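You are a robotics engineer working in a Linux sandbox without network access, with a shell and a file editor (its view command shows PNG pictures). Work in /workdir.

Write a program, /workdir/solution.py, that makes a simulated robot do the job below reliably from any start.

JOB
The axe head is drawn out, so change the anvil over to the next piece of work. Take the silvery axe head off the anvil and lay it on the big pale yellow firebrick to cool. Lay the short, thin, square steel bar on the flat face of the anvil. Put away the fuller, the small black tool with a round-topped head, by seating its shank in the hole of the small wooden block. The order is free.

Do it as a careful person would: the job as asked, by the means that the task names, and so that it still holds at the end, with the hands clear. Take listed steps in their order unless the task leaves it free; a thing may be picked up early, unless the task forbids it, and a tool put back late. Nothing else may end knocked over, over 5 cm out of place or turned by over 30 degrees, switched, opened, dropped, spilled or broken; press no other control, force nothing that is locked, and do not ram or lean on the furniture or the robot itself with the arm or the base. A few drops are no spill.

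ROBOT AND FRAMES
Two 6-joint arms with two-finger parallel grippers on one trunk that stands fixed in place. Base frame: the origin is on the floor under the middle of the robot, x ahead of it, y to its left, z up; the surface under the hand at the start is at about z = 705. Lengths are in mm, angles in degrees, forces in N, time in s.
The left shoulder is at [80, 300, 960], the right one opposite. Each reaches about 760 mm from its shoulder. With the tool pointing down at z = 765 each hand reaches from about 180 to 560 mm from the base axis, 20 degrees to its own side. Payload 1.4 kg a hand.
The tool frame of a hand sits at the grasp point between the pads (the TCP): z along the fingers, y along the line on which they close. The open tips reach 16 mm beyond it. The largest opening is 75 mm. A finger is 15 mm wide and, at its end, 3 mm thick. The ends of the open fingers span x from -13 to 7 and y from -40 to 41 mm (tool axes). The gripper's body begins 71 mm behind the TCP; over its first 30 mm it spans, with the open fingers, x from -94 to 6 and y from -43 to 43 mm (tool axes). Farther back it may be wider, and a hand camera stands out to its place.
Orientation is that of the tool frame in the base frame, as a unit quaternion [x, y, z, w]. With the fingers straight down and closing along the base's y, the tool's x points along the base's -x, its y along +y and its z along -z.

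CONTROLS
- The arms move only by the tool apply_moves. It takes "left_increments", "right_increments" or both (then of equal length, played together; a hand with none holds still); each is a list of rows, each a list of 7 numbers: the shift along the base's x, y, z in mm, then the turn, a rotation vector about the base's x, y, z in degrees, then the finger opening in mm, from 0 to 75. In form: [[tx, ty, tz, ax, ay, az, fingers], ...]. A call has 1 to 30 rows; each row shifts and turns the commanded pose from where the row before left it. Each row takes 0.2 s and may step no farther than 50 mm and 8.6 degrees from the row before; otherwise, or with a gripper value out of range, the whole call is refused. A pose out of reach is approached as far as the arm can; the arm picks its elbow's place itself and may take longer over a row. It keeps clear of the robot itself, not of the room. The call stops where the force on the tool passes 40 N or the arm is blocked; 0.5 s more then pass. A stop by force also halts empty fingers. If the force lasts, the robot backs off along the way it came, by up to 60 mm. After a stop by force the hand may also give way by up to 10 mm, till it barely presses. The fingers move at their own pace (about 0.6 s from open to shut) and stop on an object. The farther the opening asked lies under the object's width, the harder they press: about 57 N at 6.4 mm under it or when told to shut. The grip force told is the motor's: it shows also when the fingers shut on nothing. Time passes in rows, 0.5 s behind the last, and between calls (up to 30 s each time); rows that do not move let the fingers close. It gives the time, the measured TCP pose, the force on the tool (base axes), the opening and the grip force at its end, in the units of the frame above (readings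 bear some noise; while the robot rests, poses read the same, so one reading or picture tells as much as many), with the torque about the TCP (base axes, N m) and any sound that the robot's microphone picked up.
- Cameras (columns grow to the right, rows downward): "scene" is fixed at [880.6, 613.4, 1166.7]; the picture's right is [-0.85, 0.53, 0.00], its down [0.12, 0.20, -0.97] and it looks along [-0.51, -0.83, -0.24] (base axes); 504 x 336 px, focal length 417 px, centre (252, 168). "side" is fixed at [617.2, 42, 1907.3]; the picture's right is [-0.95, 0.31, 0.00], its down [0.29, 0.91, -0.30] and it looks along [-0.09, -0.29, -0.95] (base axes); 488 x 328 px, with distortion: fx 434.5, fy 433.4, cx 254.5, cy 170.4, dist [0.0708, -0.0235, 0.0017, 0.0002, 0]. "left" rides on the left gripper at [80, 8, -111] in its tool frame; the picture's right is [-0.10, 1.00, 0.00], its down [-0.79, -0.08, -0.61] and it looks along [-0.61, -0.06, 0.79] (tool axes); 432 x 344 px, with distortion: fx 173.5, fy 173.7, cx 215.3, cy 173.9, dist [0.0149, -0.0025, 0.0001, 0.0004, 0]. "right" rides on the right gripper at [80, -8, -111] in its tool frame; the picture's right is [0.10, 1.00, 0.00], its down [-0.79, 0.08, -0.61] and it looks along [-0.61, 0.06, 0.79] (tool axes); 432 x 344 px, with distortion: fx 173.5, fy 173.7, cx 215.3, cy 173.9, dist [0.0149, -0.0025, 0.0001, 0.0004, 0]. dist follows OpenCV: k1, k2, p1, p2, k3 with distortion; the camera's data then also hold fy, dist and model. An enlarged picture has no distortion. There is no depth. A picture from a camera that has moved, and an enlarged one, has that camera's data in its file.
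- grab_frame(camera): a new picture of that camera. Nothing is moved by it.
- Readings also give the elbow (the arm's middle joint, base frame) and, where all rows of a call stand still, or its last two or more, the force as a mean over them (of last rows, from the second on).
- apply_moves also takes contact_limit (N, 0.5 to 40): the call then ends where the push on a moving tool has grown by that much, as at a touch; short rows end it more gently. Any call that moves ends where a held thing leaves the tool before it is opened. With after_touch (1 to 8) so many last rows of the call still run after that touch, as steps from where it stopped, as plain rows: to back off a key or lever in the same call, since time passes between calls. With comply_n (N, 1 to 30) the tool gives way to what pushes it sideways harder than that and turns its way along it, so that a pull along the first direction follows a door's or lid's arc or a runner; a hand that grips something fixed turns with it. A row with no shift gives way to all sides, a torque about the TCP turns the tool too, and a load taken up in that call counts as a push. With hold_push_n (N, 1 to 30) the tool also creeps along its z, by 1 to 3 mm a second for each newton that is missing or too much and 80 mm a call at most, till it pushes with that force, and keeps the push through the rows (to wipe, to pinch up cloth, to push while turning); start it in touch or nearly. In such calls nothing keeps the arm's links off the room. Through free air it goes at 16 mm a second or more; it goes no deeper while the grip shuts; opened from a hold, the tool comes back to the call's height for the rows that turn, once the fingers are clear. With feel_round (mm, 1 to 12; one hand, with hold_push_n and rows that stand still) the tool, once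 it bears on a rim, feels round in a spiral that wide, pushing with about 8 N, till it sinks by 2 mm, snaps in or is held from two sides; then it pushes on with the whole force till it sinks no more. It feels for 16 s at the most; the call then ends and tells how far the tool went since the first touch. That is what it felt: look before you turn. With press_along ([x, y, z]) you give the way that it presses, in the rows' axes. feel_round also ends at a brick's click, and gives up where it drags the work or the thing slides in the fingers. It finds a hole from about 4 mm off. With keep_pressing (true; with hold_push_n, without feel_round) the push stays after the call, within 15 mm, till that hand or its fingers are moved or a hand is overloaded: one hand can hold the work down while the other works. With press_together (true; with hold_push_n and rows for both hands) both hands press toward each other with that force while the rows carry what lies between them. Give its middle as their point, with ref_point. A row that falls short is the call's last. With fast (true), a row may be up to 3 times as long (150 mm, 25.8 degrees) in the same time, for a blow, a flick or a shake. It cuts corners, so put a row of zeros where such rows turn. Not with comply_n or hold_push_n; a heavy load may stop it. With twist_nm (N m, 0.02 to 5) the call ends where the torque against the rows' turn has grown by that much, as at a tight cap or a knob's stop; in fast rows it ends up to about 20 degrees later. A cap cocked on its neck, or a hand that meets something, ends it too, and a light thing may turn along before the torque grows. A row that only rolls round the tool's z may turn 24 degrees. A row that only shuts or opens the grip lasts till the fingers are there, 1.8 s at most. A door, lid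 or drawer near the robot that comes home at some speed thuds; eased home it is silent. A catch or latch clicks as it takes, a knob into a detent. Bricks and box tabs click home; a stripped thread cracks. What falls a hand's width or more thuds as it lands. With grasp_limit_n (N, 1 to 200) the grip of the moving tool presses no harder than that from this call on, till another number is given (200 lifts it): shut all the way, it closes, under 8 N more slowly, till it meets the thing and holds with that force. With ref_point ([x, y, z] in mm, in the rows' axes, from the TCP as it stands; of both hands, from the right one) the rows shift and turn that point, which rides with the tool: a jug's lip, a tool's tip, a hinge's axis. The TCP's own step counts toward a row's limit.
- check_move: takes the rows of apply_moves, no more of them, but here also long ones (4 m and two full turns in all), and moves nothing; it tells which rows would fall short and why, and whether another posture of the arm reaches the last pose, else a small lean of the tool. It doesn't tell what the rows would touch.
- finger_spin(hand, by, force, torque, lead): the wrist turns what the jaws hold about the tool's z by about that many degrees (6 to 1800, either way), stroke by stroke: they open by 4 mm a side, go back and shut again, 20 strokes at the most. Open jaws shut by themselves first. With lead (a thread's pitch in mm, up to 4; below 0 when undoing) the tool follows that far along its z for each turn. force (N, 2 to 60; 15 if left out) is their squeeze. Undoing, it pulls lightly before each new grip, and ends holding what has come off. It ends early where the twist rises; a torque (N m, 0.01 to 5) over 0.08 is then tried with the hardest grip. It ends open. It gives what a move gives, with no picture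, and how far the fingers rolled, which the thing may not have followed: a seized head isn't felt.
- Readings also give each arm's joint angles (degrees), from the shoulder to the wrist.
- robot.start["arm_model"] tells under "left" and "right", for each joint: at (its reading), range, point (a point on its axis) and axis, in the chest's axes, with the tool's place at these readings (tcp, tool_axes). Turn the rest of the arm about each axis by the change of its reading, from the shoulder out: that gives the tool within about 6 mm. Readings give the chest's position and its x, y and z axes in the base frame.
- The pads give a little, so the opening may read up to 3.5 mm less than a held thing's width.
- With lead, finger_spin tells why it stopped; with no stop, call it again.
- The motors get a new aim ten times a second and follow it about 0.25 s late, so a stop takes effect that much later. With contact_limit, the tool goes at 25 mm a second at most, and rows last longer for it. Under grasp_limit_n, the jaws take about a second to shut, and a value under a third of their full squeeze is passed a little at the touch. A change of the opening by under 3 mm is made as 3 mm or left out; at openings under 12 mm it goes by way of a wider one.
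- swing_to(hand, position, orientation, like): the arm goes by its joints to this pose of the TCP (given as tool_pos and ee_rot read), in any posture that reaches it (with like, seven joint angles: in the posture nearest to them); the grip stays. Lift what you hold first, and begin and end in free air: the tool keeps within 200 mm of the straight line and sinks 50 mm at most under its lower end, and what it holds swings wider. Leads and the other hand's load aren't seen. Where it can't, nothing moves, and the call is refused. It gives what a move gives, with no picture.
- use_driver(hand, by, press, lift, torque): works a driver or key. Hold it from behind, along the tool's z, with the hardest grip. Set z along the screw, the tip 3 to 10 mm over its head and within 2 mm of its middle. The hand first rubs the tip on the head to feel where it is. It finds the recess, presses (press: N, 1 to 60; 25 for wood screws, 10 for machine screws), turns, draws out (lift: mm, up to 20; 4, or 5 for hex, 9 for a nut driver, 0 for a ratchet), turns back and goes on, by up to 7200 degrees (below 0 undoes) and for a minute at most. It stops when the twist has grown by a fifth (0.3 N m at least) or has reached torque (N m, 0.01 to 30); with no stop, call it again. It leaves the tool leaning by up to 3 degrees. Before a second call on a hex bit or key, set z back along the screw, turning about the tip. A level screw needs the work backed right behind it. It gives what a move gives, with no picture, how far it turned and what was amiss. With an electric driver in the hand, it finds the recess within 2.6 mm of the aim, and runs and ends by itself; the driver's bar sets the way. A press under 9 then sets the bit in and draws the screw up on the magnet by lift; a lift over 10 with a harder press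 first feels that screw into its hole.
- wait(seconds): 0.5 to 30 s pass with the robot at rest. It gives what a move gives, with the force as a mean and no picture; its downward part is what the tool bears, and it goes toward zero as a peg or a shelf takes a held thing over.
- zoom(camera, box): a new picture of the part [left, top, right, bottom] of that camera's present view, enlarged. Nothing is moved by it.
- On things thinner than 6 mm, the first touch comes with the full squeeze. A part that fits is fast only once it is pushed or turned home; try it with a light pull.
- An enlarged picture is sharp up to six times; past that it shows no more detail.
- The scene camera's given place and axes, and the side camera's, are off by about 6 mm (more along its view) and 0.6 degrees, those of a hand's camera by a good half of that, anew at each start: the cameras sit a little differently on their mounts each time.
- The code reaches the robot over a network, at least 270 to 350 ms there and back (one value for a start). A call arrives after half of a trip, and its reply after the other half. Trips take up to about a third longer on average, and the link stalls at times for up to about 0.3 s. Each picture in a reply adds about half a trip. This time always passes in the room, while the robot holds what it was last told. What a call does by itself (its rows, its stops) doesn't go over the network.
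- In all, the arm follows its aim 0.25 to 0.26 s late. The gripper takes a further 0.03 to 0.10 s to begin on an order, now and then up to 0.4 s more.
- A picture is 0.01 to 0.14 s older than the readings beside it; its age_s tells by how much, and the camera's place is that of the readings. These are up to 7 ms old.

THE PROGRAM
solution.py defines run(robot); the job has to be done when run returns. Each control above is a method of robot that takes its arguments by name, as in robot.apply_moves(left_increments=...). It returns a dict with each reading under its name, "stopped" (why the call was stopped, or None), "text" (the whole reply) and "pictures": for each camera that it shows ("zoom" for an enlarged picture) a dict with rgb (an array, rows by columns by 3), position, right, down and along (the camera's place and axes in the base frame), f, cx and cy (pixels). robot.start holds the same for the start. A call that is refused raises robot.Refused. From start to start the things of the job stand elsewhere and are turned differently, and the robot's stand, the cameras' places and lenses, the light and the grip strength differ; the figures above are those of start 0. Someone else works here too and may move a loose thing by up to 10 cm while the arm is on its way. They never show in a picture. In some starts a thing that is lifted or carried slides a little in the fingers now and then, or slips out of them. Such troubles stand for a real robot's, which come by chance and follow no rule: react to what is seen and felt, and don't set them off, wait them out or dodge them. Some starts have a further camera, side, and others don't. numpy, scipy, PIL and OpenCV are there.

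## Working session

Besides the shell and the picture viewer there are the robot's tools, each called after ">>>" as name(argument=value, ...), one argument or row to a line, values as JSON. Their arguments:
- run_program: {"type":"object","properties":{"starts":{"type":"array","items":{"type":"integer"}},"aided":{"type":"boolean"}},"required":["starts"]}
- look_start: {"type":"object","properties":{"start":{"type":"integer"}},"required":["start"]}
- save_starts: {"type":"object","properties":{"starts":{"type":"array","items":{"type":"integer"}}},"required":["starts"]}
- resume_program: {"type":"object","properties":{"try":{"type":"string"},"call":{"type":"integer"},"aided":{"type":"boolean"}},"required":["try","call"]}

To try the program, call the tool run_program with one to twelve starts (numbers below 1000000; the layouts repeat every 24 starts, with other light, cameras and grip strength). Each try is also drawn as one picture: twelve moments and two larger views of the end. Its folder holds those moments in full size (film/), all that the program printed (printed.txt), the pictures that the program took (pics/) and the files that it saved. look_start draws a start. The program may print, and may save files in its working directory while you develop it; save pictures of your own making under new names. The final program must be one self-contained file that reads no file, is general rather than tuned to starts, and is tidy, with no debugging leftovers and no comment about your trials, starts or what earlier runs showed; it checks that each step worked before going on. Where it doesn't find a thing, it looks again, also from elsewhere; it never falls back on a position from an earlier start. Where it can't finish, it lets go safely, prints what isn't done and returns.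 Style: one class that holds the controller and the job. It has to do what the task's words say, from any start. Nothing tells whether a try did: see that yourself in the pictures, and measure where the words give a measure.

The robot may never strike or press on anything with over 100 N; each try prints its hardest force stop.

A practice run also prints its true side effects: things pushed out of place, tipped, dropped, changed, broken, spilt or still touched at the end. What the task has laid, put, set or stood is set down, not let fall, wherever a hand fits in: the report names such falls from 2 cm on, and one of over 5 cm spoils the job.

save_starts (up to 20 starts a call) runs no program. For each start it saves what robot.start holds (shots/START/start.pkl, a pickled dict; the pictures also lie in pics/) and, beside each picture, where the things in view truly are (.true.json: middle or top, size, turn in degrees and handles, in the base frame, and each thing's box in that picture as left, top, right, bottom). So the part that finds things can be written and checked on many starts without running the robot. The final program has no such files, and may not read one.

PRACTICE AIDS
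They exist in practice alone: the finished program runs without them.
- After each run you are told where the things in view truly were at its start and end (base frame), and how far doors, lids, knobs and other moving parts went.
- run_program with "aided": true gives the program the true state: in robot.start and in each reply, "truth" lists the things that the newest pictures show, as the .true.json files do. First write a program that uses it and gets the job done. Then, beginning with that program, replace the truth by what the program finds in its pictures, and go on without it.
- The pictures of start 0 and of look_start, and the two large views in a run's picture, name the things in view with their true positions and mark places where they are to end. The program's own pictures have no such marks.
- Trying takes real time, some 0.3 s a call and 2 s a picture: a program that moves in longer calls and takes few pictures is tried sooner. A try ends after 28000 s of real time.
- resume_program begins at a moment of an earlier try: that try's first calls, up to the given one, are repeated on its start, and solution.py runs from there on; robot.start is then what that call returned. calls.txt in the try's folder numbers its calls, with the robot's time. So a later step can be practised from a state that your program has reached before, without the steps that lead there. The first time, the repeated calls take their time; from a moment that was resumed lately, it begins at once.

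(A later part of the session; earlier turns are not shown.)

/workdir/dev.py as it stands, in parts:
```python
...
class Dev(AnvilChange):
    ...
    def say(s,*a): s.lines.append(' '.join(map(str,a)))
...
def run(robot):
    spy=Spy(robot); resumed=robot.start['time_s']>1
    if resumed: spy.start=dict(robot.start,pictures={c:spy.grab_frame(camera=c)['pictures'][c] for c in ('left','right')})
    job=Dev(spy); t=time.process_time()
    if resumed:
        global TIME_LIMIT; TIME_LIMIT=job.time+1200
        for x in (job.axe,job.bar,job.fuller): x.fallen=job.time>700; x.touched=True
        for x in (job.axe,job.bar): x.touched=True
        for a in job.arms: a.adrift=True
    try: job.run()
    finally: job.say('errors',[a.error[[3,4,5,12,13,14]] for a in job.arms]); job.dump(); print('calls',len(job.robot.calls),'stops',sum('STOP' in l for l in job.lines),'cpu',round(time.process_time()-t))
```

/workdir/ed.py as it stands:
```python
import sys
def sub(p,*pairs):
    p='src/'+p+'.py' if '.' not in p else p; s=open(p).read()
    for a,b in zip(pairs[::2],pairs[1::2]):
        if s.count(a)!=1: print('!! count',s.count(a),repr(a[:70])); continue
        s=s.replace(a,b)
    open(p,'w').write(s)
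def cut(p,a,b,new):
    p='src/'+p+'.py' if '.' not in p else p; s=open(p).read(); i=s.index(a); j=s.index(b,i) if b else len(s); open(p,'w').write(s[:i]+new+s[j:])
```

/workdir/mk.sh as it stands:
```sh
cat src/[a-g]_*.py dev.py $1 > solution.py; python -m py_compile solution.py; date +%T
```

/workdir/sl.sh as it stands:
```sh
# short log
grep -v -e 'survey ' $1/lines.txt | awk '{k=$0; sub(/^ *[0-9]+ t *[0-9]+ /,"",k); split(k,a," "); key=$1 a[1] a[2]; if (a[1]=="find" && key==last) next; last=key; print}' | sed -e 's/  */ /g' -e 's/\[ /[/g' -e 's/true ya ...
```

```bash
cd /workdir && cat runs/035_start74/lines.txt | cut -c1-200; sh sl.sh runs/034_start75 170 | grep -v -e 'miss False'  -e lag -e arrive | head -60; cat runs/035_start74/calls.txt | tail -85 | awk '{printf "%s ", $4}'
```

```text
   miss True [-4.6 -1.6  0.5  0.1  0.2 -0.1]
   miss False [-0.3  0.  -0.4 -0.   0.1 -0.3]
 19 t 804 survey     brick  [ 491.2 -210.2  733.6] yaw 46 tilt 0 s 0.84  err [-3.8  1.8 -3.4] true yaw -135 tilt 0
 19 t 804 survey     block  [ 458.5 -458.5  724.1] yaw 46 tilt 0 s 0.34
 19 t 804 survey     anvil  [ 668.2 -350.8  915.7] yaw -79 tilt 0 s 0.63
   miss True [ 0.2 -0.3 -0.5 -0.1 -0.1 -0. ]
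 43 t 859 survey     block  [ 456.  -451.7  727. ] yaw 58 tilt 0 s 0.38
 58 t 895 survey     block  [ 458.5 -458.5  723.2] yaw 46 tilt 0 s 0.35
 80 t 939 survey     block  [ 460.1 -455.9  727.5] yaw 59 tilt 0 s 0.38
errors [array([ 0.7, -2.2, -0.9,  2. , -0.6,  4.6]), array([ 4.5, -1.2,  2.2, -0.7, -0.2,  1.7])]
 miss True [1. -1.8 3.5 0.3 -0.4 -0. ]
 24 t 542 find brick [492.8 -141.5 726.2] y 45 t 0 s 0.95 err [-2.2 -0.5 -10.8] T -135 t 0
 28 t 550 find axe [492.8 -144.6 773. ] y 47 t 3 s 0.50 err [-4.2 -1.6 -8. ] T -133 t 4
 32 t 571 find bar [677.4 -334.8 917.2] y 1 t 0 s 0.83 err [2.4 0.2 -8.8] T 1 t 0
 36 t 582 find fuller [683.5 36. 729.2] y 176 t 180 s 1.01 err [-1.5 1. -10.8] T -94 t 180
 36 t 582 plan left fuller [709.2 34.3 713.8] y 176 t 125 s 22.62 ch [-0. 0. -0.] [0. 0. -0.]
 miss True [-0.4 -0.7 0.2 -0. 0. 0.1]
 63 t 665 rec fuller [689. 34.3 737.1] y 176 t 180 s 1.07 err [4. -0.7 -2.9] T -94 t 180
 68 t 683 rec fuller [690. 33.6 737.8] y 177 t 180 s 0.60 err [5. -1.4 -2.2] T -94 t 180
 68 t 683 grasp fuller [689.7 34.3 738. ] y 176 t 180 s 0.00 gaps [74.9, 74.9]
 72 t 692 held fuller [689.2 37.5 760.5] y 176 t 178 s 0.00 err [5.2 1.5 -0.5] T -94 t 179 ch [-0.4 0.9 -0.3] [0.2 1.3 0.3]
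 72 t 692 goal fuller [400. -4. 726.7] y 31 t 90 s 15.83
 82 t 712 held fuller [401.7 -4.5 820.5] y -126 t 98 s 0.00 err [-2.3 -2.5 -0.5] T -30 t 93 ch [-0.3 0.7 3.6] [0.3 -7.7 -0.3]
 82 t 712 goal fuller [400. -4. 726.7] y 31 t 90 s 14.95
 87 t 733 laid fuller [402.2 -6.2 731. ] y 63 t 88 s 0.00 gaps [74.9, 40.0]
 94 t 751 find fuller [401.5 -8.1 727. ] y 62 t 88 s 0.87 err [-2.5 -3.1 0. ] T -30 t 90
 94 t 751 plan right fuller [410.5 7.2 703.7] y -120 t 132 s 12.90 ch [0. 0. 0.] [-0. 0. -0.]
 99 t 792 rec fuller [403. -3.5 722.4] y 62 t 88 s 0.57 err [-1. 1.5 -4.6] T -30 t 90
103 t 807 rec fuller [403.3 -2.4 721.5] y 61 t 88 s 0.61 err [-0.7 2.6 -5.5] T -30 t 90
103 t 807 grasp fuller [403. -4.2 721.7] y 59 t 88 s 0.00 gaps [74.9, 74.9]
107 t 817 held fuller [405.6 -0.8 749.5] y 39 t 89 s 0.00 err [0.6 4.2 -6.5] T -31 t 91 ch [-0. 0.3 2.9] [0.3 -1.6 -0. ]
107 t 817 goal fuller [400. -4. 740.4] y 150 t 0 s 8.88
110 t 828 held fuller [402.5 -4.1 833.3] y 150 t 1 s 0.00 err [2.5 -0.1 -2.7] T 59 t 1 ch [0.4 -0.3 -1. ] [-0.2 0.2 -0.2]
110 t 828 goal fuller [400. -4. 740.4] y 150 t 0 s 7.45
115 t 849 laid fuller [401.8 -2.7 737.5] y 150 t 1 s 0.00 gaps [40.0, 74.9]
122 t 868 find fuller [396.4 -3.5 737.3] y 150 t 1 s 0.79 err [-3.6 -0.5 -2.7] T 60 t 0
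122 t 868 plan right fuller [402.7 6.8 725.8] y -120 t 160 s 4.33 ch [-0. 0. -0.] [0. 0. -0.]
125 t 893 rec fuller [398.5 -3.6 738.8] y 149 t 1 s 0.78 err [-1.5 -0.6 -1.2] T 60 t 0
128 t 905 rec fuller [398.9 -2.8 738.7] y 149 t 1 s 0.73 err [-1.1 0.2 -1.3] T 60 t 0
128 t 905 grasp fuller [399.8 -3.9 739.6] y 149 t 1 s 0.00 gaps [74.9, 74.9]
132 t 913 held fuller [394.7 -8.3 763.6] y 149 t 2 s 0.00 err [-0.3 0.7 -1.4] T 59 t 2 ch [-0.1 0.2 0.2] [-0.4 -0.2 0.1]
132 t 913 goal fuller [456.8 -389.1 740.6] y 135 t 0 s 1.40
135 t 925 rec block [458.4 -387.2 721.3] y -135 t 0 s 0.63
136 t 925 held fuller [459.3 -388.6 832.3] y 135 t 4 s 0.00 err [-0.7 0.4 -2.7] T 46 t 4 ch [0.9 -0.1 4.6] [0.2 -4.2 -0.4]
136 t 925 goal fuller [458.4 -387.2 742.3] y 135 t 0 s 0.36
139 t 933 held fuller [451.6 -387.3 791.5] y 135 t 1 s 0.00 err [-0.4 1.7 -3.5] T 44 t 1 ch [0.3 -0.1 -0.1] [0.1 0.3 -0.1]
139 t 933 rec block [459.3 -386.8 721.5] y -135 t 0 s 0.67
 end [-7.8 -2.5 12.6]
145 t 958 held fuller [456.6 -388. 779.8] y 135 t 1 s 0.00 err [-0.4 0. -3.2] T 45 t 1 ch [1.9 -0.2 4. ] [0.3 0.6 0.1]
145 t 958 rec block [459.3 -387.3 720.4] y -135 t 0 s 0.63
 end [-2.5 -1.6 2. ]
149 t 973 held fuller [455.7 -386.9 783.5] y 135 t 0 s 0.00 err [-0.3 0.1 -2.5] T 45 t 1 ch [0.3 0.3 0.3] [0.2 0.2 0. ]
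149 t 973 rec block [459.9 -387.3 719.5] y -135 t 0 s 0.58
 end [-4.2 -0.8 6.7]
 depth [-2.1 -0.7 -13.2]
 seated [0.8 -1.3 -30.5]
153 t 996 laid fuller [459.9 -389.3 746.2] y 135 t 0 s 0.00 gaps [43.9, 74.9]
160 t1011 find fuller [458. -389.2 744.9] y 135 t 0 s 0.63 err [-3. -0.2 -4.1] T 45 t 0
164 t1027 find brick [492.1 -141.1 729.5] y 45 t 0 s 1.04 err [-2.9 -0.1 -7.5] T -135 t 0
168 t1034 find axe [492.9 -144.5 775.4] y 47 t 3 s 0.57 err [-4.1 -1.5 -5.6] T -133 t 4
172 t1055 find bar [678.2 -334.8 917. ] y 1 t 0 s 0.84 err [3.2 0.2 -9. ] T 1 t 0
176 t1066 find fuller [458.6 -389.4 743.6] y 135 t 0 s 0.62 err [-2.4 -0.4 -5.4] T 45 t 0
errors [array([-2. , 0. , -1.4, -1. , 2.1, -5.5]), array([2.5, -0.2, -0.8, -0.4, 1. , 5.2])]
zoom apply_moves zoom apply_moves grab_frame grab_frame apply_moves apply_moves apply_moves apply_moves grab_frame apply_moves grab_frame apply_moves grab_frame apply_moves grab_frame apply_moves grab_frame apply_moves grab_frame apply_moves grab_frame apply_moves apply_moves apply_moves apply_moves grab_frame apply_moves grab_frame apply_moves grab_frame apply_moves grab_frame wait grab_frame wait grab_frame wait grab_frame wait apply_moves grab_frame apply_moves grab_frame apply_moves grab_frame apply_moves apply_moves grab_frame apply_moves grab_frame apply_moves grab_frame apply_moves grab_frame apply_moves grab_frame apply_moves grab_frame apply_moves grab_frame apply_moves apply_moves grab_frame apply_moves grab_frame apply_moves grab_frame apply_moves grab_frame wait grab_frame wait grab_frame wait grab_frame wait apply_moves grab_frame apply_moves grab_frame apply_moves grab_frame apply_moves 
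```

```bash
cd /workdir && python - <<'E'
from ed import *
sub('dev.py','''TIME_LIMIT=job.time+1200
        for x in (job.axe,job.bar,job.fuller): x.fallen=job.time>700; x.touched=True
''','''TIME_LIMIT=job.time+1200
        job.axe.fallen=True; job.shift=lambda t,f=job.shift: f(t) if t is job.axe else True
''')
E
sh mk.sh; sed -n 84,93p runs/033_start74/calls.txt
```

```text
15:46:29
84 247.6 s apply_moves
85 249.5 s wait
86 251.0 s apply_moves
87 253.0 s apply_moves
88 258.4 s apply_moves
89 259.9 s apply_moves
90 264.6 s apply_moves
91 269.2 s apply_moves
92 269.5 s zoom
93 272.2 s apply_moves
```

>>> resume_program(
  try="runs/033_start74",
  call=90,
  aided=true,
)

```text
start 74: the program ran to its end; ended at 513 s after 68 calls; force stops 0; side effects: none; picture: runs/036_start74/film.png
truly, at the start (base frame, mm): axe head forging middle [712.0, -406.0, 926.0], turned -169.0 degrees; yellow firebrick middle [495.0, -212.0, 737.0], turned -135.0 degrees; short square bar middle [580.0, -523.0, 711.0], turned -45.0 degrees; anvil face top [682.0, -401.0, 920.0], turned -79.0 degrees; bottom fuller middle [537.0, 14.0, 740.0], turned -90.0 degrees; hole in the wooden block top [460.0, -460.0, 714.0], turned -135.0 degrees; cross-pein hammer middle [665.0, 326.0, 721.0], turned -135.0 degrees; lid middle [385.0, -541.0, 781.0], turned -135.0 degrees; borax tub middle [385.0, -541.0, 744.0], turned -135.0 degrees; ball-pein hammer middle [154.0, -186.0, 717.0], turned -135.0 degrees; oil tin lid middle [477.0, -668.0, 910.0], turned -135.0 degrees; quench oil tin middle [477.0, -668.0, 800.0], turned -135.0 degrees
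truly, at the end (base frame, mm): axe head forging middle [498.0, -213.0, 779.0], turned -135.0 degrees; yellow firebrick middle [495.0, -212.0, 737.0], turned -135.0 degrees; short square bar middle [580.0, -523.0, 711.0], turned -45.0 degrees; anvil face top [682.0, -401.0, 920.0], turned -79.0 degrees; bottom fuller middle [537.0, 14.0, 740.0], turned -90.0 degrees; hole in the wooden block top [460.0, -460.0, 714.0], turned -135.0 degrees; cross-pein hammer middle [665.0, 326.0, 721.0], turned -135.0 degrees; lid middle [385.0, -541.0, 781.0], turned -135.0 degrees; oil tin lid middle [477.0, -668.0, 910.0], turned -135.0 degrees; borax tub middle [385.0, -541.0, 744.0], turned -135.0 degrees; quench oil tin middle [477.0, -668.0, 800.0], turned -135.0 degrees; forge door middle [166.0, -732.0, 887.0], turned to 0.0 degrees (shut 0.0, open 100.0)
truly, parts that move: forge door turns from 0 (shut) to 100 (open) degrees: 0 at the start, 0 to 0 on the way, 0 at the end
calls 68 stops 0 cpu 87
```

```bash
cd /workdir; sh sl.sh runs/036_start74 170 | grep -v -e 'miss False'  | head -60
```

```text
 miss True [-0.2 -0.9 0.2 0. -0.1 -0.1]
 22 t 344 find brick [491.8 -210.8 732.5] y 46 t 0 s 0.83 err [-3.2 1.2 -4.5] T -135 t 0
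 26 t 351 find axe [526.6 -184.4 776.7] y 3 t 180 s 0.58 err [-7.4 0.6 -2.3] T -178 t 172
 26 t 351 plan right axe [541.1 -208.3 788.1] y 176 t 140 s 5.26 ch [0. 0. 0.] [-0. 0. 0.]
 29 t 376 rec axe [529.6 -185.9 771.5] y 2 t 180 s 0.59 err [-4.4 -0.9 -7.5] T -178 t 172
 arrive [1.3 0.5 1.2]
 32 t 389 rec axe [531.2 -187.9 769.7] y -0 t 180 s 0.51 err [-2.8 -2.9 -9.3] T -178 t 172
 32 t 389 grasp axe [530.9 -185.4 781. ] y 2 t 180 s 0.00 gaps [74.9, 74.9]
 36 t 398 held axe [523.1 -188.4 788.8] y 2 t 178 s 0.00 err [-2.9 -0.4 -7.2] T -178 t 174 ch [0. -0.3 0.4] [-0.2 0.3 -0.9]
 36 t 398 goal axe [491.8 -210.9 783.7] y 46 t 180 s 0.69
 side step [-15. 0. 0.]
 39 t 410 rec brick [492.2 -212.7 734. ] y 46 t 0 s 0.94 err [-2.8 -0.7 -3. ] T -135 t 0
 40 t 410 held axe [485.8 -212.8 861.2] y 45 t 178 s 0.00 err [-2.2 -2.8 -6.8] T -135 t 175 ch [0.4 0.1 -1.1] [-0. -0.1 0.4]
 40 t 410 goal axe [492.3 -212.7 780.6] y 46 t 180 s 0.18
 lag 8 [1. -0.6 1.5]
 lag 16 [5.4 0.2 8.4]
 48 t 447 laid axe [499. -212.1 773.6] y 46 t 178 s 0.00 gaps [29.7, 74.9]
 55 t 465 find brick [491.7 -210.9 732.5] y 46 t 0 s 0.83 err [-3.3 1.1 -4.5] T -135 t 0
 59 t 472 find axe [493.5 -215.3 773.3] y 44 t 178 s 0.56 err [-4.5 -2.3 -5.7] T -135 t 172
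 63 t 490 find brick [491.9 -211. 732.5] y 46 t 0 s 0.83 err [-3.1 1. -4.5] T -135 t 0
 67 t 498 find axe [492.8 -215.3 776. ] y 44 t 178 s 0.51 err [-5.2 -2.3 -3. ] T -135 t 172
errors [array([0.6, -2.1, -0.9, 1.7, -0.6, 4.4]), array([0., 0., 0., 0., 0., 0.])]
```

```bash
cd /workdir && python - <<'E'
from ed import *
sub('dev.py','''    try: job.run()
''','''    elif int(robot.start['pictures']['right']['rgb'].sum())%3==0:
        todo=[job.bar,job.fuller]; print('forced re-lays')
        def in_place(t,f=job.in_place):
            ok=f(t)
            if ok and any(t is x for x in todo): todo[:]=[x for x in todo if x is not t]; t.fallen=True; job.say('FORCED',t.name)
            return ok
        job.in_place=in_place
    try: job.run()
''')
E
sh mk.sh; python -c "import ast;ast.parse(open('solution.py').read())"; tail -16 solution.py
```

```text
15:59:59
    if resumed: spy.start=dict(robot.start,pictures={c:spy.grab_frame(camera=c)['pictures'][c] for c in ('left','right')})
    job=Dev(spy); t=time.process_time()
    if resumed:
        global TIME_LIMIT; TIME_LIMIT=job.time+1200
        job.axe.fallen=True; job.shift=lambda t,f=job.shift: f(t) if t is job.axe else True
        for x in (job.axe,job.bar): x.touched=True
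        for a in job.arms: a.adrift=True
    elif int(robot.start['pictures']['right']['rgb'].sum())%3==0:
        todo=[job.bar,job.fuller]; print('forced re-lays')
        def in_place(t,f=job.in_place):
            ok=f(t)
            if ok and any(t is x for x in todo): todo[:]=[x for x in todo if x is not t]; t.fallen=True; job.say('FORCED',t.name)
            return ok
        job.in_place=in_place
    try: job.run()
    finally: job.say('errors',[a.error[[3,4,5,12,13,14]] for a in job.arms]); job.dump(); print('calls',len(job.robot.calls),'stops',sum('STOP' in l for l in job.lines),'cpu',round(time.process_time()-t))
```

>>> run_program(
  starts=[76,77,78,79,80,81,82,83,84,85,86,87],
  aided=true,
)

```text
start 76: the program ran to its end; ended at 1575 s after 421 calls; force stops 0; side effects: none; picture: runs/037_start76/film.png
truly, at the start (base frame, mm): axe head forging middle [712.0, -406.0, 926.0], turned -169.0 degrees; yellow firebrick middle [495.0, -212.0, 737.0], turned -135.0 degrees; short square bar middle [580.0, -523.0, 711.0], turned -45.0 degrees; anvil face top [682.0, -401.0, 920.0], turned -79.0 degrees; bottom fuller middle [537.0, 14.0, 740.0], turned -90.0 degrees; hole in the wooden block top [460.0, -460.0, 714.0], turned -135.0 degrees; cross-pein hammer middle [665.0, 326.0, 721.0], turned -135.0 degrees; lid middle [385.0, -541.0, 781.0], turned -135.0 degrees; borax tub middle [385.0, -541.0, 744.0], turned -135.0 degrees; ball-pein hammer middle [154.0, -186.0, 717.0], turned -135.0 degrees; oil tin lid middle [477.0, -668.0, 910.0], turned -135.0 degrees; quench oil tin middle [477.0, -668.0, 800.0], turned -135.0 degrees
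truly, at the end (base frame, mm): axe head forging middle [493.0, -221.0, 781.0], turned -133.0 degrees; yellow firebrick middle [495.0, -212.0, 737.0], turned -135.0 degrees; short square bar middle [673.0, -403.0, 926.0], turned -9.0 degrees; anvil face top [682.0, -401.0, 920.0], turned -79.0 degrees; bottom fuller middle [461.0, -460.0, 749.0], turned -45.0 degrees; hole in the wooden block top [460.0, -460.0, 714.0], turned -135.0 degrees; cross-pein hammer middle [665.0, 326.0, 721.0], turned -135.0 degrees; lid middle [385.0, -541.0, 781.0], turned -135.0 degrees; oil tin lid middle [477.0, -668.0, 910.0], turned -135.0 degrees; borax tub middle [385.0, -541.0, 744.0], turned -135.0 degrees; quench oil tin middle [477.0, -668.0, 800.0], turned -135.0 degrees; forge door middle [166.0, -732.0, 887.0], turned to 0.0 degrees (shut 0.0, open 100.0)
truly, parts that move: forge door turns from 0 (shut) to 100 (open) degrees: 0 at the start, 0 to 0 on the way, 0 at the end
forced re-lays
calls 421 stops 3 cpu 297

start 77: the program ran to its end; ended at 1473 s after 417 calls; force stops 0; side effects: none; picture: runs/037_start77/film.png
truly, at the start (base frame, mm): axe head forging middle [748.0, -370.0, 926.0], turned -169.0 degrees; yellow firebrick middle [530.0, -177.0, 737.0], turned -135.0 degrees; short square bar middle [615.0, -488.0, 711.0], turned -45.0 degrees; anvil face top [717.0, -366.0, 920.0], turned -79.0 degrees; bottom fuller middle [573.0, 49.0, 740.0], turned -90.0 degrees; hole in the wooden block top [495.0, -424.0, 714.0], turned -135.0 degrees; lid middle [421.0, -506.0, 781.0], turned -135.0 degrees; borax tub middle [421.0, -506.0, 744.0], turned -135.0 degrees; cross-pein hammer middle [700.0, 361.0, 721.0], turned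 -135.0 degrees; ball-pein hammer middle [189.0, -150.0, 717.0], turned -135.0 degrees; oil tin lid middle [513.0, -633.0, 910.0], turned -135.0 degrees; quench oil tin middle [513.0, -633.0, 800.0], turned -135.0 degrees; forge door middle [202.0, -696.0, 887.0], turned to 0.0 degrees (shut 0.0, open 100.0)
truly, at the end (base frame, mm): axe head forging middle [515.0, -192.0, 781.0], turned -136.0 degrees; yellow firebrick middle [530.0, -177.0, 737.0], turned -135.0 degrees; short square bar middle [718.0, -370.0, 926.0], turned -10.0 degrees; anvil face top [717.0, -366.0, 920.0], turned -79.0 degrees; bottom fuller middle [494.0, -424.0, 749.0], turned 136.0 degrees; hole in the wooden block top [495.0, -424.0, 714.0], turned -135.0 degrees; lid middle [421.0, -506.0, 781.0], turned -135.0 degrees; oil tin lid middle [513.0, -633.0, 910.0], turned -135.0 degrees; borax tub middle [421.0, -506.0, 744.0], turned -135.0 degrees; forge door middle [202.0, -696.0, 887.0], turned to 0.0 degrees (shut 0.0, open 100.0); quench oil tin middle [513.0, -633.0, 800.0], turned -135.0 degrees; cross-pein hammer middle [700.0, 361.0, 721.0], turned -135.0 degrees; ball-pein hammer middle [190.0, -151.0, 717.0], turned -135.0 degrees
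truly, parts that move: forge door turns from 0 (shut) to 100 (open) degrees: 0 at the start, 0 to 0 on the way, 0 at the end; calliper leg turns from 0 (shut) to 60 (open) degrees: 0 at the start, 0 to 0 on the way, 0 at the end; vice jaw slides from 0 (shut) to 80 (open) mm: 0 at the start, 0 to 0 on the way, 0 at the end
calls 417 stops 2 cpu 261

start 78: the program ran to its end; ended at 522 s after 140 calls; force stops 0; side effects: none; picture: runs/037_start78/film.png
truly, at the start (base frame, mm): axe head forging middle [712.0, -335.0, 926.0], turned -169.0 degrees; yellow firebrick middle [495.0, -141.0, 737.0], turned -135.0 degrees; short square bar middle [580.0, -453.0, 711.0], turned -45.0 degrees; anvil face top [682.0, -331.0, 920.0], turned -79.0 degrees; bottom fuller middle [537.0, 85.0, 740.0], turned -90.0 degrees; hole in the wooden block top [460.0, -389.0, 714.0], turned -135.0 degrees; lid middle [385.0, -470.0, 781.0], turned -135.0 degrees; borax tub middle [385.0, -470.0, 744.0], turned -135.0 degrees; cross-pein hammer middle [665.0, 396.0, 721.0], turned -135.0 degrees; oil tin lid middle [477.0, -598.0, 910.0], turned -135.0 degrees; quench oil tin middle [477.0, -598.0, 800.0], turned -135.0 degrees; ball-pein hammer middle [154.0, -115.0, 717.0], turned -135.0 degrees; forge door middle [166.0, -661.0, 887.0], turned to 0.0 degrees (shut 0.0, open 100.0)
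truly, at the end (base frame, mm): axe head forging middle [478.0, -162.0, 781.0], turned -134.0 degrees; yellow firebrick middle [495.0, -141.0, 737.0], turned -135.0 degrees; short square bar middle [678.0, -332.0, 926.0], turned 1.0 degrees; anvil face top [682.0, -331.0, 920.0], turned -79.0 degrees; bottom fuller middle [461.0, -389.0, 749.0], turned -135.0 degrees; hole in the wooden block top [460.0, -389.0, 714.0], turned -135.0 degrees; cross-pein hammer middle [665.0, 396.0, 721.0], turned -135.0 degrees; lid middle [385.0, -470.0, 781.0], turned -135.0 degrees; oil tin lid middle [477.0, -598.0, 910.0], turned -135.0 degrees; borax tub middle [385.0, -470.0, 744.0], turned -135.0 degrees; quench oil tin middle [477.0, -598.0, 800.0], turned -135.0 degrees; forge door middle [166.0, -661.0, 887.0], turned to 0.0 degrees (shut 0.0, open 100.0)
truly, parts that move: forge door turns from 0 (shut) to 100 (open) degrees: 0 at the start, 0 to 0 on the way, 0 at the end; calliper leg turns from 0 (shut) to 60 (open) degrees: 0 at the start, 0 to 0 on the way, 0 at the end
calls 140 stops 0 cpu 116

start 79: the program ran to its end; ended at 786 s after 213 calls; force stops 0; side effects: none; picture: runs/037_start79/film.png
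truly, at the start (base frame, mm): axe head forging middle [712.0, -406.0, 926.0], turned -169.0 degrees; yellow firebrick middle [495.0, -212.0, 737.0], turned -135.0 degrees; short square bar middle [580.0, -523.0, 711.0], turned -45.0 degrees; anvil face top [682.0, -401.0, 920.0], turned -79.0 degrees; bottom fuller middle [537.0, 14.0, 740.0], turned -90.0 degrees; hole in the wooden block top [460.0, -460.0, 714.0], turned -135.0 degrees; cross-pein hammer middle [665.0, 326.0, 721.0], turned -135.0 degrees; lid middle [385.0, -541.0, 781.0], turned -135.0 degrees; borax tub middle [385.0, -541.0, 744.0], turned -135.0 degrees; ball-pein hammer middle [154.0, -186.0, 717.0], turned -135.0 degrees; oil tin lid middle [477.0, -668.0, 910.0], turned -135.0 degrees; quench oil tin middle [477.0, -668.0, 800.0], turned -135.0 degrees
truly, at the end (base frame, mm): axe head forging middle [483.0, -230.0, 781.0], turned -132.0 degrees; yellow firebrick middle [495.0, -212.0, 737.0], turned -135.0 degrees; short square bar middle [676.0, -404.0, 926.0], turned -9.0 degrees; anvil face top [682.0, -401.0, 920.0], turned -79.0 degrees; bottom fuller middle [460.0, -459.0, 749.0], turned 136.0 degrees; hole in the wooden block top [460.0, -460.0, 714.0], turned -135.0 degrees; lid middle [385.0, -541.0, 781.0], turned -135.0 degrees; oil tin lid middle [477.0, -668.0, 910.0], turned -135.0 degrees; borax tub middle [385.0, -541.0, 744.0], turned -135.0 degrees; quench oil tin middle [477.0, -668.0, 800.0], turned -135.0 degrees; cross-pein hammer middle [665.0, 326.0, 721.0], turned -135.0 degrees; forge door middle [166.0, -732.0, 887.0], turned to 0.0 degrees (shut 0.0, open 100.0)
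truly, parts that move: forge door turns from 0 (shut) to 100 (open) degrees: 0 at the start, 0 to 0 on the way, 0 at the end; vice screw bar turns from 0 (shut) to 200 (open) degrees: 0 at the start, 0 to 0 on the way, 0 at the end; vice jaw slides from 0 (shut) to 80 (open) mm: 0 at the start, 0 to 0 on the way, 0 at the end; calliper leg turns from 0 (shut) to 60 (open) degrees: 0 at the start, 0 to 0 on the way, 0 at the end
calls 213 stops 1 cpu 188

start 80: the program ran to its end; ended at 907 s after 253 calls; force stops 0; side effects: none; picture: runs/037_start80/film.png
truly, at the start (base frame, mm): axe head forging middle [712.0, -335.0, 926.0], turned -169.0 degrees; yellow firebrick middle [495.0, -141.0, 737.0], turned -135.0 degrees; short square bar middle [580.0, -453.0, 711.0], turned -45.0 degrees; anvil face top [682.0, -331.0, 920.0], turned -79.0 degrees; bottom fuller middle [537.0, 85.0, 740.0], turned -90.0 degrees; hole in the wooden block top [460.0, -389.0, 714.0], turned -135.0 degrees; lid middle [385.0, -470.0, 781.0], turned -135.0 degrees; borax tub middle [385.0, -470.0, 744.0], turned -135.0 degrees; cross-pein hammer middle [665.0, 396.0, 721.0], turned -135.0 degrees; oil tin lid middle [477.0, -598.0, 910.0], turned -135.0 degrees; quench oil tin middle [477.0, -598.0, 800.0], turned -135.0 degrees; ball-pein hammer middle [154.0, -115.0, 717.0], turned -135.0 degrees; forge door middle [166.0, -661.0, 887.0], turned to 0.0 degrees (shut 0.0, open 100.0)
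truly, at the end (base frame, mm): axe head forging middle [494.0, -144.0, 781.0], turned -136.0 degrees; yellow firebrick middle [495.0, -141.0, 737.0], turned -135.0 degrees; short square bar middle [673.0, -332.0, 926.0], turned 1.0 degrees; anvil face top [682.0, -331.0, 920.0], turned -79.0 degrees; bottom fuller middle [461.0, -389.0, 749.0], turned -135.0 degrees; hole in the wooden block top [460.0, -389.0, 714.0], turned -135.0 degrees; cross-pein hammer middle [665.0, 396.0, 721.0], turned -135.0 degrees; lid middle [385.0, -470.0, 781.0], turned -135.0 degrees; oil tin lid middle [477.0, -598.0, 910.0], turned -135.0 degrees; borax tub middle [385.0, -470.0, 744.0], turned -135.0 degrees; quench oil tin middle [477.0, -598.0, 800.0], turned -135.0 degrees; forge door middle [166.0, -661.0, 887.0], turned to 0.0 degrees (shut 0.0, open 100.0)
truly, parts that move: forge door turns from 0 (shut) to 100 (open) degrees: 0 at the start, 0 to 0 on the way, 0 at the end; calliper leg turns from 0 (shut) to 60 (open) degrees: 0 at the start, 0 to 0 on the way, 0 at the end
calls 253 stops 2 cpu 259

start 81: the program ran to its end; ended at 541 s after 142 calls; force stops 0; side effects: none; picture: runs/037_start81/film.png
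truly, at the start (base frame, mm): axe head forging middle [712.0, -335.0, 926.0], turned -169.0 degrees; yellow firebrick middle [495.0, -141.0, 737.0], turned -135.0 degrees; short square bar middle [580.0, -453.0, 711.0], turned -45.0 degrees; anvil face top [682.0, -331.0, 920.0], turned -79.0 degrees; bottom fuller middle [537.0, 85.0, 740.0], turned -90.0 degrees; hole in the wooden block top [460.0, -389.0, 714.0], turned -135.0 degrees; lid middle [385.0, -470.0, 781.0], turned -135.0 degrees; borax tub middle [385.0, -470.0, 744.0], turned -135.0 degrees; cross-pein hammer middle [665.0, 396.0, 721.0], turned -135.0 degrees; oil tin lid middle [477.0, -598.0, 910.0], turned -135.0 degrees; quench oil tin middle [477.0, -598.0, 800.0], turned -135.0 degrees; ball-pein hammer middle [154.0, -115.0, 717.0], turned -135.0 degrees; forge door middle [166.0, -661.0, 887.0], turned to 0.0 degrees (shut 0.0, open 100.0)
truly, at the end (base frame, mm): axe head forging middle [483.0, -159.0, 781.0], turned -137.0 degrees; yellow firebrick middle [495.0, -141.0, 737.0], turned -135.0 degrees; short square bar middle [691.0, -333.0, 926.0], turned -2.0 degrees; anvil face top [682.0, -331.0, 920.0], turned -79.0 degrees; bottom fuller middle [460.0, -390.0, 749.0], turned 136.0 degrees; hole in the wooden block top [460.0, -389.0, 714.0], turned -135.0 degrees; cross-pein hammer middle [665.0, 396.0, 721.0], turned -135.0 degrees; lid middle [385.0, -470.0, 781.0], turned -135.0 degrees; oil tin lid middle [477.0, -598.0, 910.0], turned -135.0 degrees; borax tub middle [385.0, -470.0, 744.0], turned -135.0 degrees; quench oil tin middle [477.0, -598.0, 800.0], turned -135.0 degrees; forge door middle [166.0, -661.0, 887.0], turned to 0.0 degrees (shut 0.0, open 100.0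)
truly, parts that move: forge door turns from 0 (shut) to 100 (open) degrees: 0 at the start, 0 to 0 on the way, 0 at the end
calls 142 stops 0 cpu 119

start 82: the program ran to its end; ended at 1145 s after 297 calls; force stops 0; side effects: none; picture: runs/037_start82/film.png
truly, at the start (base frame, mm): axe head forging middle [712.0, -335.0, 926.0], turned -169.0 degrees; yellow firebrick middle [495.0, -141.0, 737.0], turned -135.0 degrees; short square bar middle [580.0, -453.0, 711.0], turned -45.0 degrees; anvil face top [682.0, -331.0, 920.0], turned -79.0 degrees; bottom fuller middle [537.0, 85.0, 740.0], turned -90.0 degrees; hole in the wooden block top [460.0, -389.0, 714.0], turned -135.0 degrees; lid middle [385.0, -470.0, 781.0], turned -135.0 degrees; borax tub middle [385.0, -470.0, 744.0], turned -135.0 degrees; cross-pein hammer middle [665.0, 396.0, 721.0], turned -135.0 degrees; oil tin lid middle [477.0, -598.0, 910.0], turned -135.0 degrees; quench oil tin middle [477.0, -598.0, 800.0], turned -135.0 degrees; ball-pein hammer middle [154.0, -115.0, 717.0], turned -135.0 degrees; forge door middle [166.0, -661.0, 887.0], turned to 0.0 degrees (shut 0.0, open 100.0)
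truly, at the end (base frame, mm): axe head forging middle [486.0, -158.0, 781.0], turned -133.0 degrees; yellow firebrick middle [495.0, -141.0, 737.0], turned -135.0 degrees; short square bar middle [679.0, -331.0, 926.0], turned -10.0 degrees; anvil face top [682.0, -331.0, 920.0], turned -79.0 degrees; bottom fuller middle [462.0, -389.0, 749.0], turned -135.0 degrees; hole in the wooden block top [460.0, -389.0, 714.0], turned -135.0 degrees; cross-pein hammer middle [665.0, 396.0, 721.0], turned -135.0 degrees; lid middle [385.0, -470.0, 781.0], turned -135.0 degrees; oil tin lid middle [477.0, -598.0, 910.0], turned -135.0 degrees; borax tub middle [385.0, -470.0, 744.0], turned -135.0 degrees; quench oil tin middle [477.0, -598.0, 800.0], turned -135.0 degrees; forge door middle [166.0, -661.0, 887.0], turned to 0.0 degrees (shut 0.0, open 100.0)
truly, parts that move: forge door turns from 0 (shut) to 100 (open) degrees: 0 at the start, 0 to 0 on the way, 0 at the end
calls 297 stops 3 cpu 250

start 83: the program ran to its end; ended at 971 s after 269 calls; force stops 0; side effects: none; picture: runs/037_start83/film.png
truly, at the start (base frame, mm): axe head forging middle [712.0, -406.0, 926.0], turned -169.0 degrees; yellow firebrick middle [495.0, -212.0, 737.0], turned -135.0 degrees; short square bar middle [580.0, -523.0, 711.0], turned -45.0 degrees; anvil face top [682.0, -401.0, 920.0], turned -79.0 degrees; bottom fuller middle [537.0, 14.0, 740.0], turned -90.0 degrees; hole in the wooden block top [460.0, -460.0, 714.0], turned -135.0 degrees; forge door middle [166.0, -732.0, 887.0], turned to 0.0 degrees (shut 0.0, open 100.0); lid middle [385.0, -541.0, 781.0], turned -135.0 degrees; cross-pein hammer middle [665.0, 326.0, 721.0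], turned -135.0 degrees; borax tub middle [385.0, -541.0, 744.0], turned -135.0 degrees; beeswax tin middle [-99.0, -495.0, 716.0], turned -135.0 degrees; ball-pein hammer middle [154.0, -186.0, 717.0], turned -135.0 degrees; oil tin lid middle [477.0, -668.0, 910.0], turned -135.0 degrees; quench oil tin middle [477.0, -668.0, 800.0], turned -135.0 degrees
truly, at the end (base frame, mm): axe head forging middle [501.0, -212.0, 781.0], turned -133.0 degrees; yellow firebrick middle [495.0, -212.0, 737.0], turned -135.0 degrees; short square bar middle [685.0, -404.0, 926.0], turned -10.0 degrees; anvil face top [682.0, -401.0, 920.0], turned -79.0 degrees; bottom fuller middle [461.0, -459.0, 749.0], turned -135.0 degrees; hole in the wooden block top [460.0, -460.0, 714.0], turned -135.0 degrees; cross-pein hammer middle [665.0, 326.0, 721.0], turned -135.0 degrees; lid middle [385.0, -541.0, 781.0], turned -135.0 degrees; oil tin lid middle [477.0, -668.0, 910.0], turned -135.0 degrees; borax tub middle [385.0, -541.0, 744.0], turned -135.0 degrees; quench oil tin middle [477.0, -668.0, 800.0], turned -135.0 degrees; forge door middle [166.0, -732.0, 887.0], turned to 0.0 degrees (shut 0.0, open 100.0); ball-pein hammer middle [154.0, -186.0, 717.0], turned -135.0 degrees
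truly, parts that move: forge door turns from 0 (shut) to 100 (open) degrees: 0 at the start, 0 to 0 on the way, 0 at the end
forced re-lays
calls 269 stops 1 cpu 205

start 84: the program ran to its end; ended at 638 s after 171 calls; force stops 0; side effects: none; picture: runs/037_start84/film.png
truly, at the start (base frame, mm): axe head forging middle [712.0, -406.0, 926.0], turned -169.0 degrees; yellow firebrick middle [495.0, -212.0, 737.0], turned -135.0 degrees; short square bar middle [580.0, -523.0, 711.0], turned -45.0 degrees; anvil face top [682.0, -401.0, 920.0], turned -79.0 degrees; bottom fuller middle [537.0, 14.0, 740.0], turned -90.0 degrees; hole in the wooden block top [460.0, -460.0, 714.0], turned -135.0 degrees; forge door middle [166.0, -732.0, 887.0], turned to 0.0 degrees (shut 0.0, open 100.0); lid middle [385.0, -541.0, 781.0], turned -135.0 degrees; cross-pein hammer middle [665.0, 326.0, 721.0], turned -135.0 degrees; borax tub middle [385.0, -541.0, 744.0], turned -135.0 degrees; beeswax tin middle [-99.0, -495.0, 716.0], turned -135.0 degrees; ball-pein hammer middle [154.0, -186.0, 717.0], turned -135.0 degrees; oil tin lid middle [477.0, -668.0, 910.0], turned -135.0 degrees; quench oil tin middle [477.0, -668.0, 800.0], turned -135.0 degrees
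truly, at the end (base frame, mm): axe head forging middle [494.0, -223.0, 781.0], turned -135.0 degrees; yellow firebrick middle [495.0, -212.0, 737.0], turned -135.0 degrees; short square bar middle [675.0, -402.0, 926.0], turned -9.0 degrees; anvil face top [682.0, -401.0, 920.0], turned -79.0 degrees; bottom fuller middle [458.0, -459.0, 749.0], turned -45.0 degrees; hole in the wooden block top [460.0, -460.0, 714.0], turned -135.0 degrees; cross-pein hammer middle [665.0, 326.0, 721.0], turned -135.0 degrees; lid middle [385.0, -541.0, 781.0], turned -135.0 degrees; oil tin lid middle [477.0, -668.0, 910.0], turned -135.0 degrees; borax tub middle [385.0, -541.0, 744.0], turned -135.0 degrees; quench oil tin middle [477.0, -668.0, 800.0], turned -135.0 degrees; forge door middle [166.0, -732.0, 887.0], turned to 0.0 degrees (shut 0.0, open 100.0); ball-pein hammer middle [154.0, -186.0, 717.0], turned -135.0 degrees
truly, parts that move: forge door turns from 0 (shut) to 100 (open) degrees: 0 at the start, 0 to 0 on the way, 0 at the end; calliper leg turns from 0 (shut) to 60 (open) degrees: 0 at the start, 0 to 0 on the way, 0 at the end
calls 171 stops 1 cpu 132

start 85: the program ran to its end; ended at 761 s after 202 calls; force stops 0; side effects: none; picture: runs/037_start85/film.png
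truly, at the start (base frame, mm): axe head forging middle [712.0, -335.0, 926.0], turned -169.0 degrees; yellow firebrick middle [495.0, -141.0, 737.0], turned -135.0 degrees; short square bar middle [580.0, -453.0, 711.0], turned -45.0 degrees; anvil face top [682.0, -331.0, 920.0], turned -79.0 degrees; bottom fuller middle [537.0, 85.0, 740.0], turned -90.0 degrees; hole in the wooden block top [460.0, -389.0, 714.0], turned -135.0 degrees; lid middle [385.0, -470.0, 781.0], turned -135.0 degrees; borax tub middle [385.0, -470.0, 744.0], turned -135.0 degrees; cross-pein hammer middle [665.0, 396.0, 721.0], turned -135.0 degrees; oil tin lid middle [477.0, -598.0, 910.0], turned -135.0 degrees; quench oil tin middle [477.0, -598.0, 800.0], turned -135.0 degrees; ball-pein hammer middle [154.0, -115.0, 717.0], turned -135.0 degrees; forge door middle [166.0, -661.0, 887.0], turned to 0.0 degrees (shut 0.0, open 100.0)
truly, at the end (base frame, mm): axe head forging middle [480.0, -158.0, 781.0], turned -135.0 degrees; yellow firebrick middle [495.0, -141.0, 737.0], turned -135.0 degrees; short square bar middle [683.0, -332.0, 926.0], turned -9.0 degrees; anvil face top [682.0, -331.0, 920.0], turned -79.0 degrees; bottom fuller middle [461.0, -389.0, 749.0], turned -135.0 degrees; hole in the wooden block top [460.0, -389.0, 714.0], turned -135.0 degrees; cross-pein hammer middle [665.0, 396.0, 721.0], turned -135.0 degrees; lid middle [385.0, -470.0, 781.0], turned -135.0 degrees; oil tin lid middle [477.0, -598.0, 910.0], turned -135.0 degrees; borax tub middle [385.0, -470.0, 744.0], turned -135.0 degrees; quench oil tin middle [477.0, -598.0, 800.0], turned -135.0 degrees; forge door middle [166.0, -661.0, 887.0], turned to 0.0 degrees (shut 0.0, open 100.0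)
truly, parts that move: forge door turns from 0 (shut) to 100 (open) degrees: 0 at the start, 0 to 0 on the way, 0 at the end
forced re-lays
calls 202 stops 0 cpu 168

start 86: the program ran to its end; ended at 1187 s after 306 calls; force stops 0; side effects: none; picture: runs/037_start86/film.png
truly, at the start (base frame, mm): axe head forging middle [748.0, -370.0, 926.0], turned -169.0 degrees; yellow firebrick middle [530.0, -177.0, 737.0], turned -135.0 degrees; short square bar middle [615.0, -488.0, 711.0], turned -45.0 degrees; anvil face top [717.0, -366.0, 920.0], turned -79.0 degrees; bottom fuller middle [573.0, 49.0, 740.0], turned -90.0 degrees; hole in the wooden block top [495.0, -424.0, 714.0], turned -135.0 degrees; lid middle [421.0, -506.0, 781.0], turned -135.0 degrees; borax tub middle [421.0, -506.0, 744.0], turned -135.0 degrees; cross-pein hammer middle [700.0, 361.0, 721.0], turned -135.0 degrees; ball-pein hammer middle [189.0, -150.0, 717.0], turned -135.0 degrees; oil tin lid middle [513.0, -633.0, 910.0], turned -135.0 degrees; quench oil tin middle [513.0, -633.0, 800.0], turned -135.0 degrees; forge door middle [202.0, -696.0, 887.0], turned to 0.0 degrees (shut 0.0, open 100.0)
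truly, at the end (base frame, mm): axe head forging middle [516.0, -195.0, 781.0], turned -134.0 degrees; yellow firebrick middle [530.0, -177.0, 737.0], turned -135.0 degrees; short square bar middle [718.0, -367.0, 926.0], turned 1.0 degrees; anvil face top [717.0, -366.0, 920.0], turned -79.0 degrees; bottom fuller middle [497.0, -425.0, 749.0], turned -135.0 degrees; hole in the wooden block top [495.0, -424.0, 714.0], turned -135.0 degrees; cross-pein hammer middle [700.0, 361.0, 721.0], turned -135.0 degrees; lid middle [421.0, -506.0, 781.0], turned -135.0 degrees; oil tin lid middle [513.0, -633.0, 910.0], turned -135.0 degrees; borax tub middle [421.0, -506.0, 744.0], turned -135.0 degrees; forge door middle [202.0, -696.0, 887.0], turned to 0.0 degrees (shut 0.0, open 100.0); quench oil tin middle [513.0, -633.0, 800.0], turned -135.0 degrees; ball-pein hammer middle [189.0, -150.0, 717.0], turned -135.0 degrees
truly, parts that move: forge door turns from 0 (shut) to 100 (open) degrees: 0 at the start, 0 to 0 on the way, 0 at the end; calliper leg turns from 0 (shut) to 60 (open) degrees: 0 at the start, 0 to 0 on the way, 0 at the end
forced re-lays
calls 306 stops 0 cpu 211

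start 87: the program ran to its end; ended at 548 s after 150 calls; force stops 0; side effects: none; picture: runs/037_start87/film.png
truly, at the start (base frame, mm): axe head forging middle [712.0, -335.0, 926.0], turned -169.0 degrees; yellow firebrick middle [495.0, -141.0, 737.0], turned -135.0 degrees; short square bar middle [580.0, -453.0, 711.0], turned -45.0 degrees; anvil face top [682.0, -331.0, 920.0], turned -79.0 degrees; bottom fuller middle [537.0, 85.0, 740.0], turned -90.0 degrees; hole in the wooden block top [460.0, -389.0, 714.0], turned -135.0 degrees; lid middle [385.0, -470.0, 781.0], turned -135.0 degrees; borax tub middle [385.0, -470.0, 744.0], turned -135.0 degrees; cross-pein hammer middle [665.0, 396.0, 721.0], turned -135.0 degrees; oil tin lid middle [477.0, -598.0, 910.0], turned -135.0 degrees; quench oil tin middle [477.0, -598.0, 800.0], turned -135.0 degrees; ball-pein hammer middle [154.0, -115.0, 717.0], turned -135.0 degrees; forge door middle [166.0, -661.0, 887.0], turned to 0.0 degrees (shut 0.0, open 100.0)
truly, at the end (base frame, mm): axe head forging middle [478.0, -164.0, 781.0], turned -133.0 degrees; yellow firebrick middle [495.0, -141.0, 737.0], turned -135.0 degrees; short square bar middle [678.0, -332.0, 926.0], turned 0.0 degrees; anvil face top [682.0, -331.0, 920.0], turned -79.0 degrees; bottom fuller middle [461.0, -389.0, 749.0], turned -134.0 degrees; hole in the wooden block top [460.0, -389.0, 714.0], turned -135.0 degrees; cross-pein hammer middle [665.0, 396.0, 721.0], turned -135.0 degrees; lid middle [385.0, -470.0, 781.0], turned -135.0 degrees; oil tin lid middle [477.0, -598.0, 910.0], turned -135.0 degrees; borax tub middle [385.0, -470.0, 744.0], turned -135.0 degrees; quench oil tin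 middle [477.0, -598.0, 800.0], turned -135.0 degrees; forge door middle [166.0, -661.0, 887.0], turned to 0.0 degrees (shut 0.0, open 100.0)
truly, parts that move: forge door turns from 0 (shut) to 100 (open) degrees: 0 at the start, 0 to 0 on the way, 0 at the end; calliper leg turns from 0 (shut) to 60 (open) degrees: 0 at the start, 0 to 0 on the way, 0 at the end
calls 150 stops 0 cpu 117
```

```bash
cd /workdir; ls; cat mkfinal.py; ls runs | tail -20
```

```text
__pycache__
b.txt
b1.py
b1_after.txt
b1_before.txt
c1.py
c2.py
cand.pkl
cand0.pkl
cand1.pkl
d1.py
d2.py
d3.py
d4.py
d5.py
data.py
dev.py
e1.py
e2.py
e3.py
ed.py
errmodel.py
exp1.py
exp2.py
exp3.py
exp4.py
exp5.py
f1.py
final_v1.py
final_v2.py
g1.py
g2.py
g3.py
geo.py
h1.py
h10.py
h11.py
h12.py
h2.py
h3.py
h4.py
h5.py
h6.py
h7.py
h8.py
h9.py
harness.py
held.pkl
k1.py
k2.py
k3.py
k4.py
kin.py
ld.py
lib0.py
lv.py
m1.py
m2.py
m3.py
m4.py
m5.py
m6.py
mk.sh
mkfinal.py
mont.py
o0.txt
o1.txt
o_bar.txt
o_ful.txt
p1.py
p10.py
p11.py
p12.py
p2.py
p3.py
p4.py
p5.py
p6.py
p7.py
p8.py
p9.py
pics
probe.py
pv.py
q1.py
q2.py
q3.py
q4.py
q5.py
q6.py
r1.py
runs
sfm.py
shots
sl.sh
solution.py
src
src_bak_0940
src_bak_1110
src_bak_1340
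start0
t1.py
t2.py
t_cal.py
tab.txt
v1.py
v2.py
v3.py
import glob,re,py_compile
s=''.join(open(p).read() for p in sorted(glob.glob('src/[a-g]_*.py')))
L=[l for l in s.split('\n') if not re.search(r'self\.report\(|self\.say\(|# DEV|^SHAPES = KINDS|^\s+cost=costs\.min\(\),$',l)]
s='\n'.join(L).rstrip()+'\n\n\ndef run(robot):\n    AnvilChange(robot).run()\n'
s=re.sub(r'\n{4,}','\n\n\n',s)
open('solution.py','w').write(s); py_compile.compile('solution.py',doraise=True); print(len(s.split('\n')),'lines; longest',max(map(len,s.split('\n'))))
033_start71
033_start72
033_start73
033_start74
033_start75
034_start75
035_start74
036_start74
037_start76
037_start77
037_start78
037_start79
037_start80
037_start81
037_start82
037_start83
037_start84
037_start85
037_start86
037_start87
```

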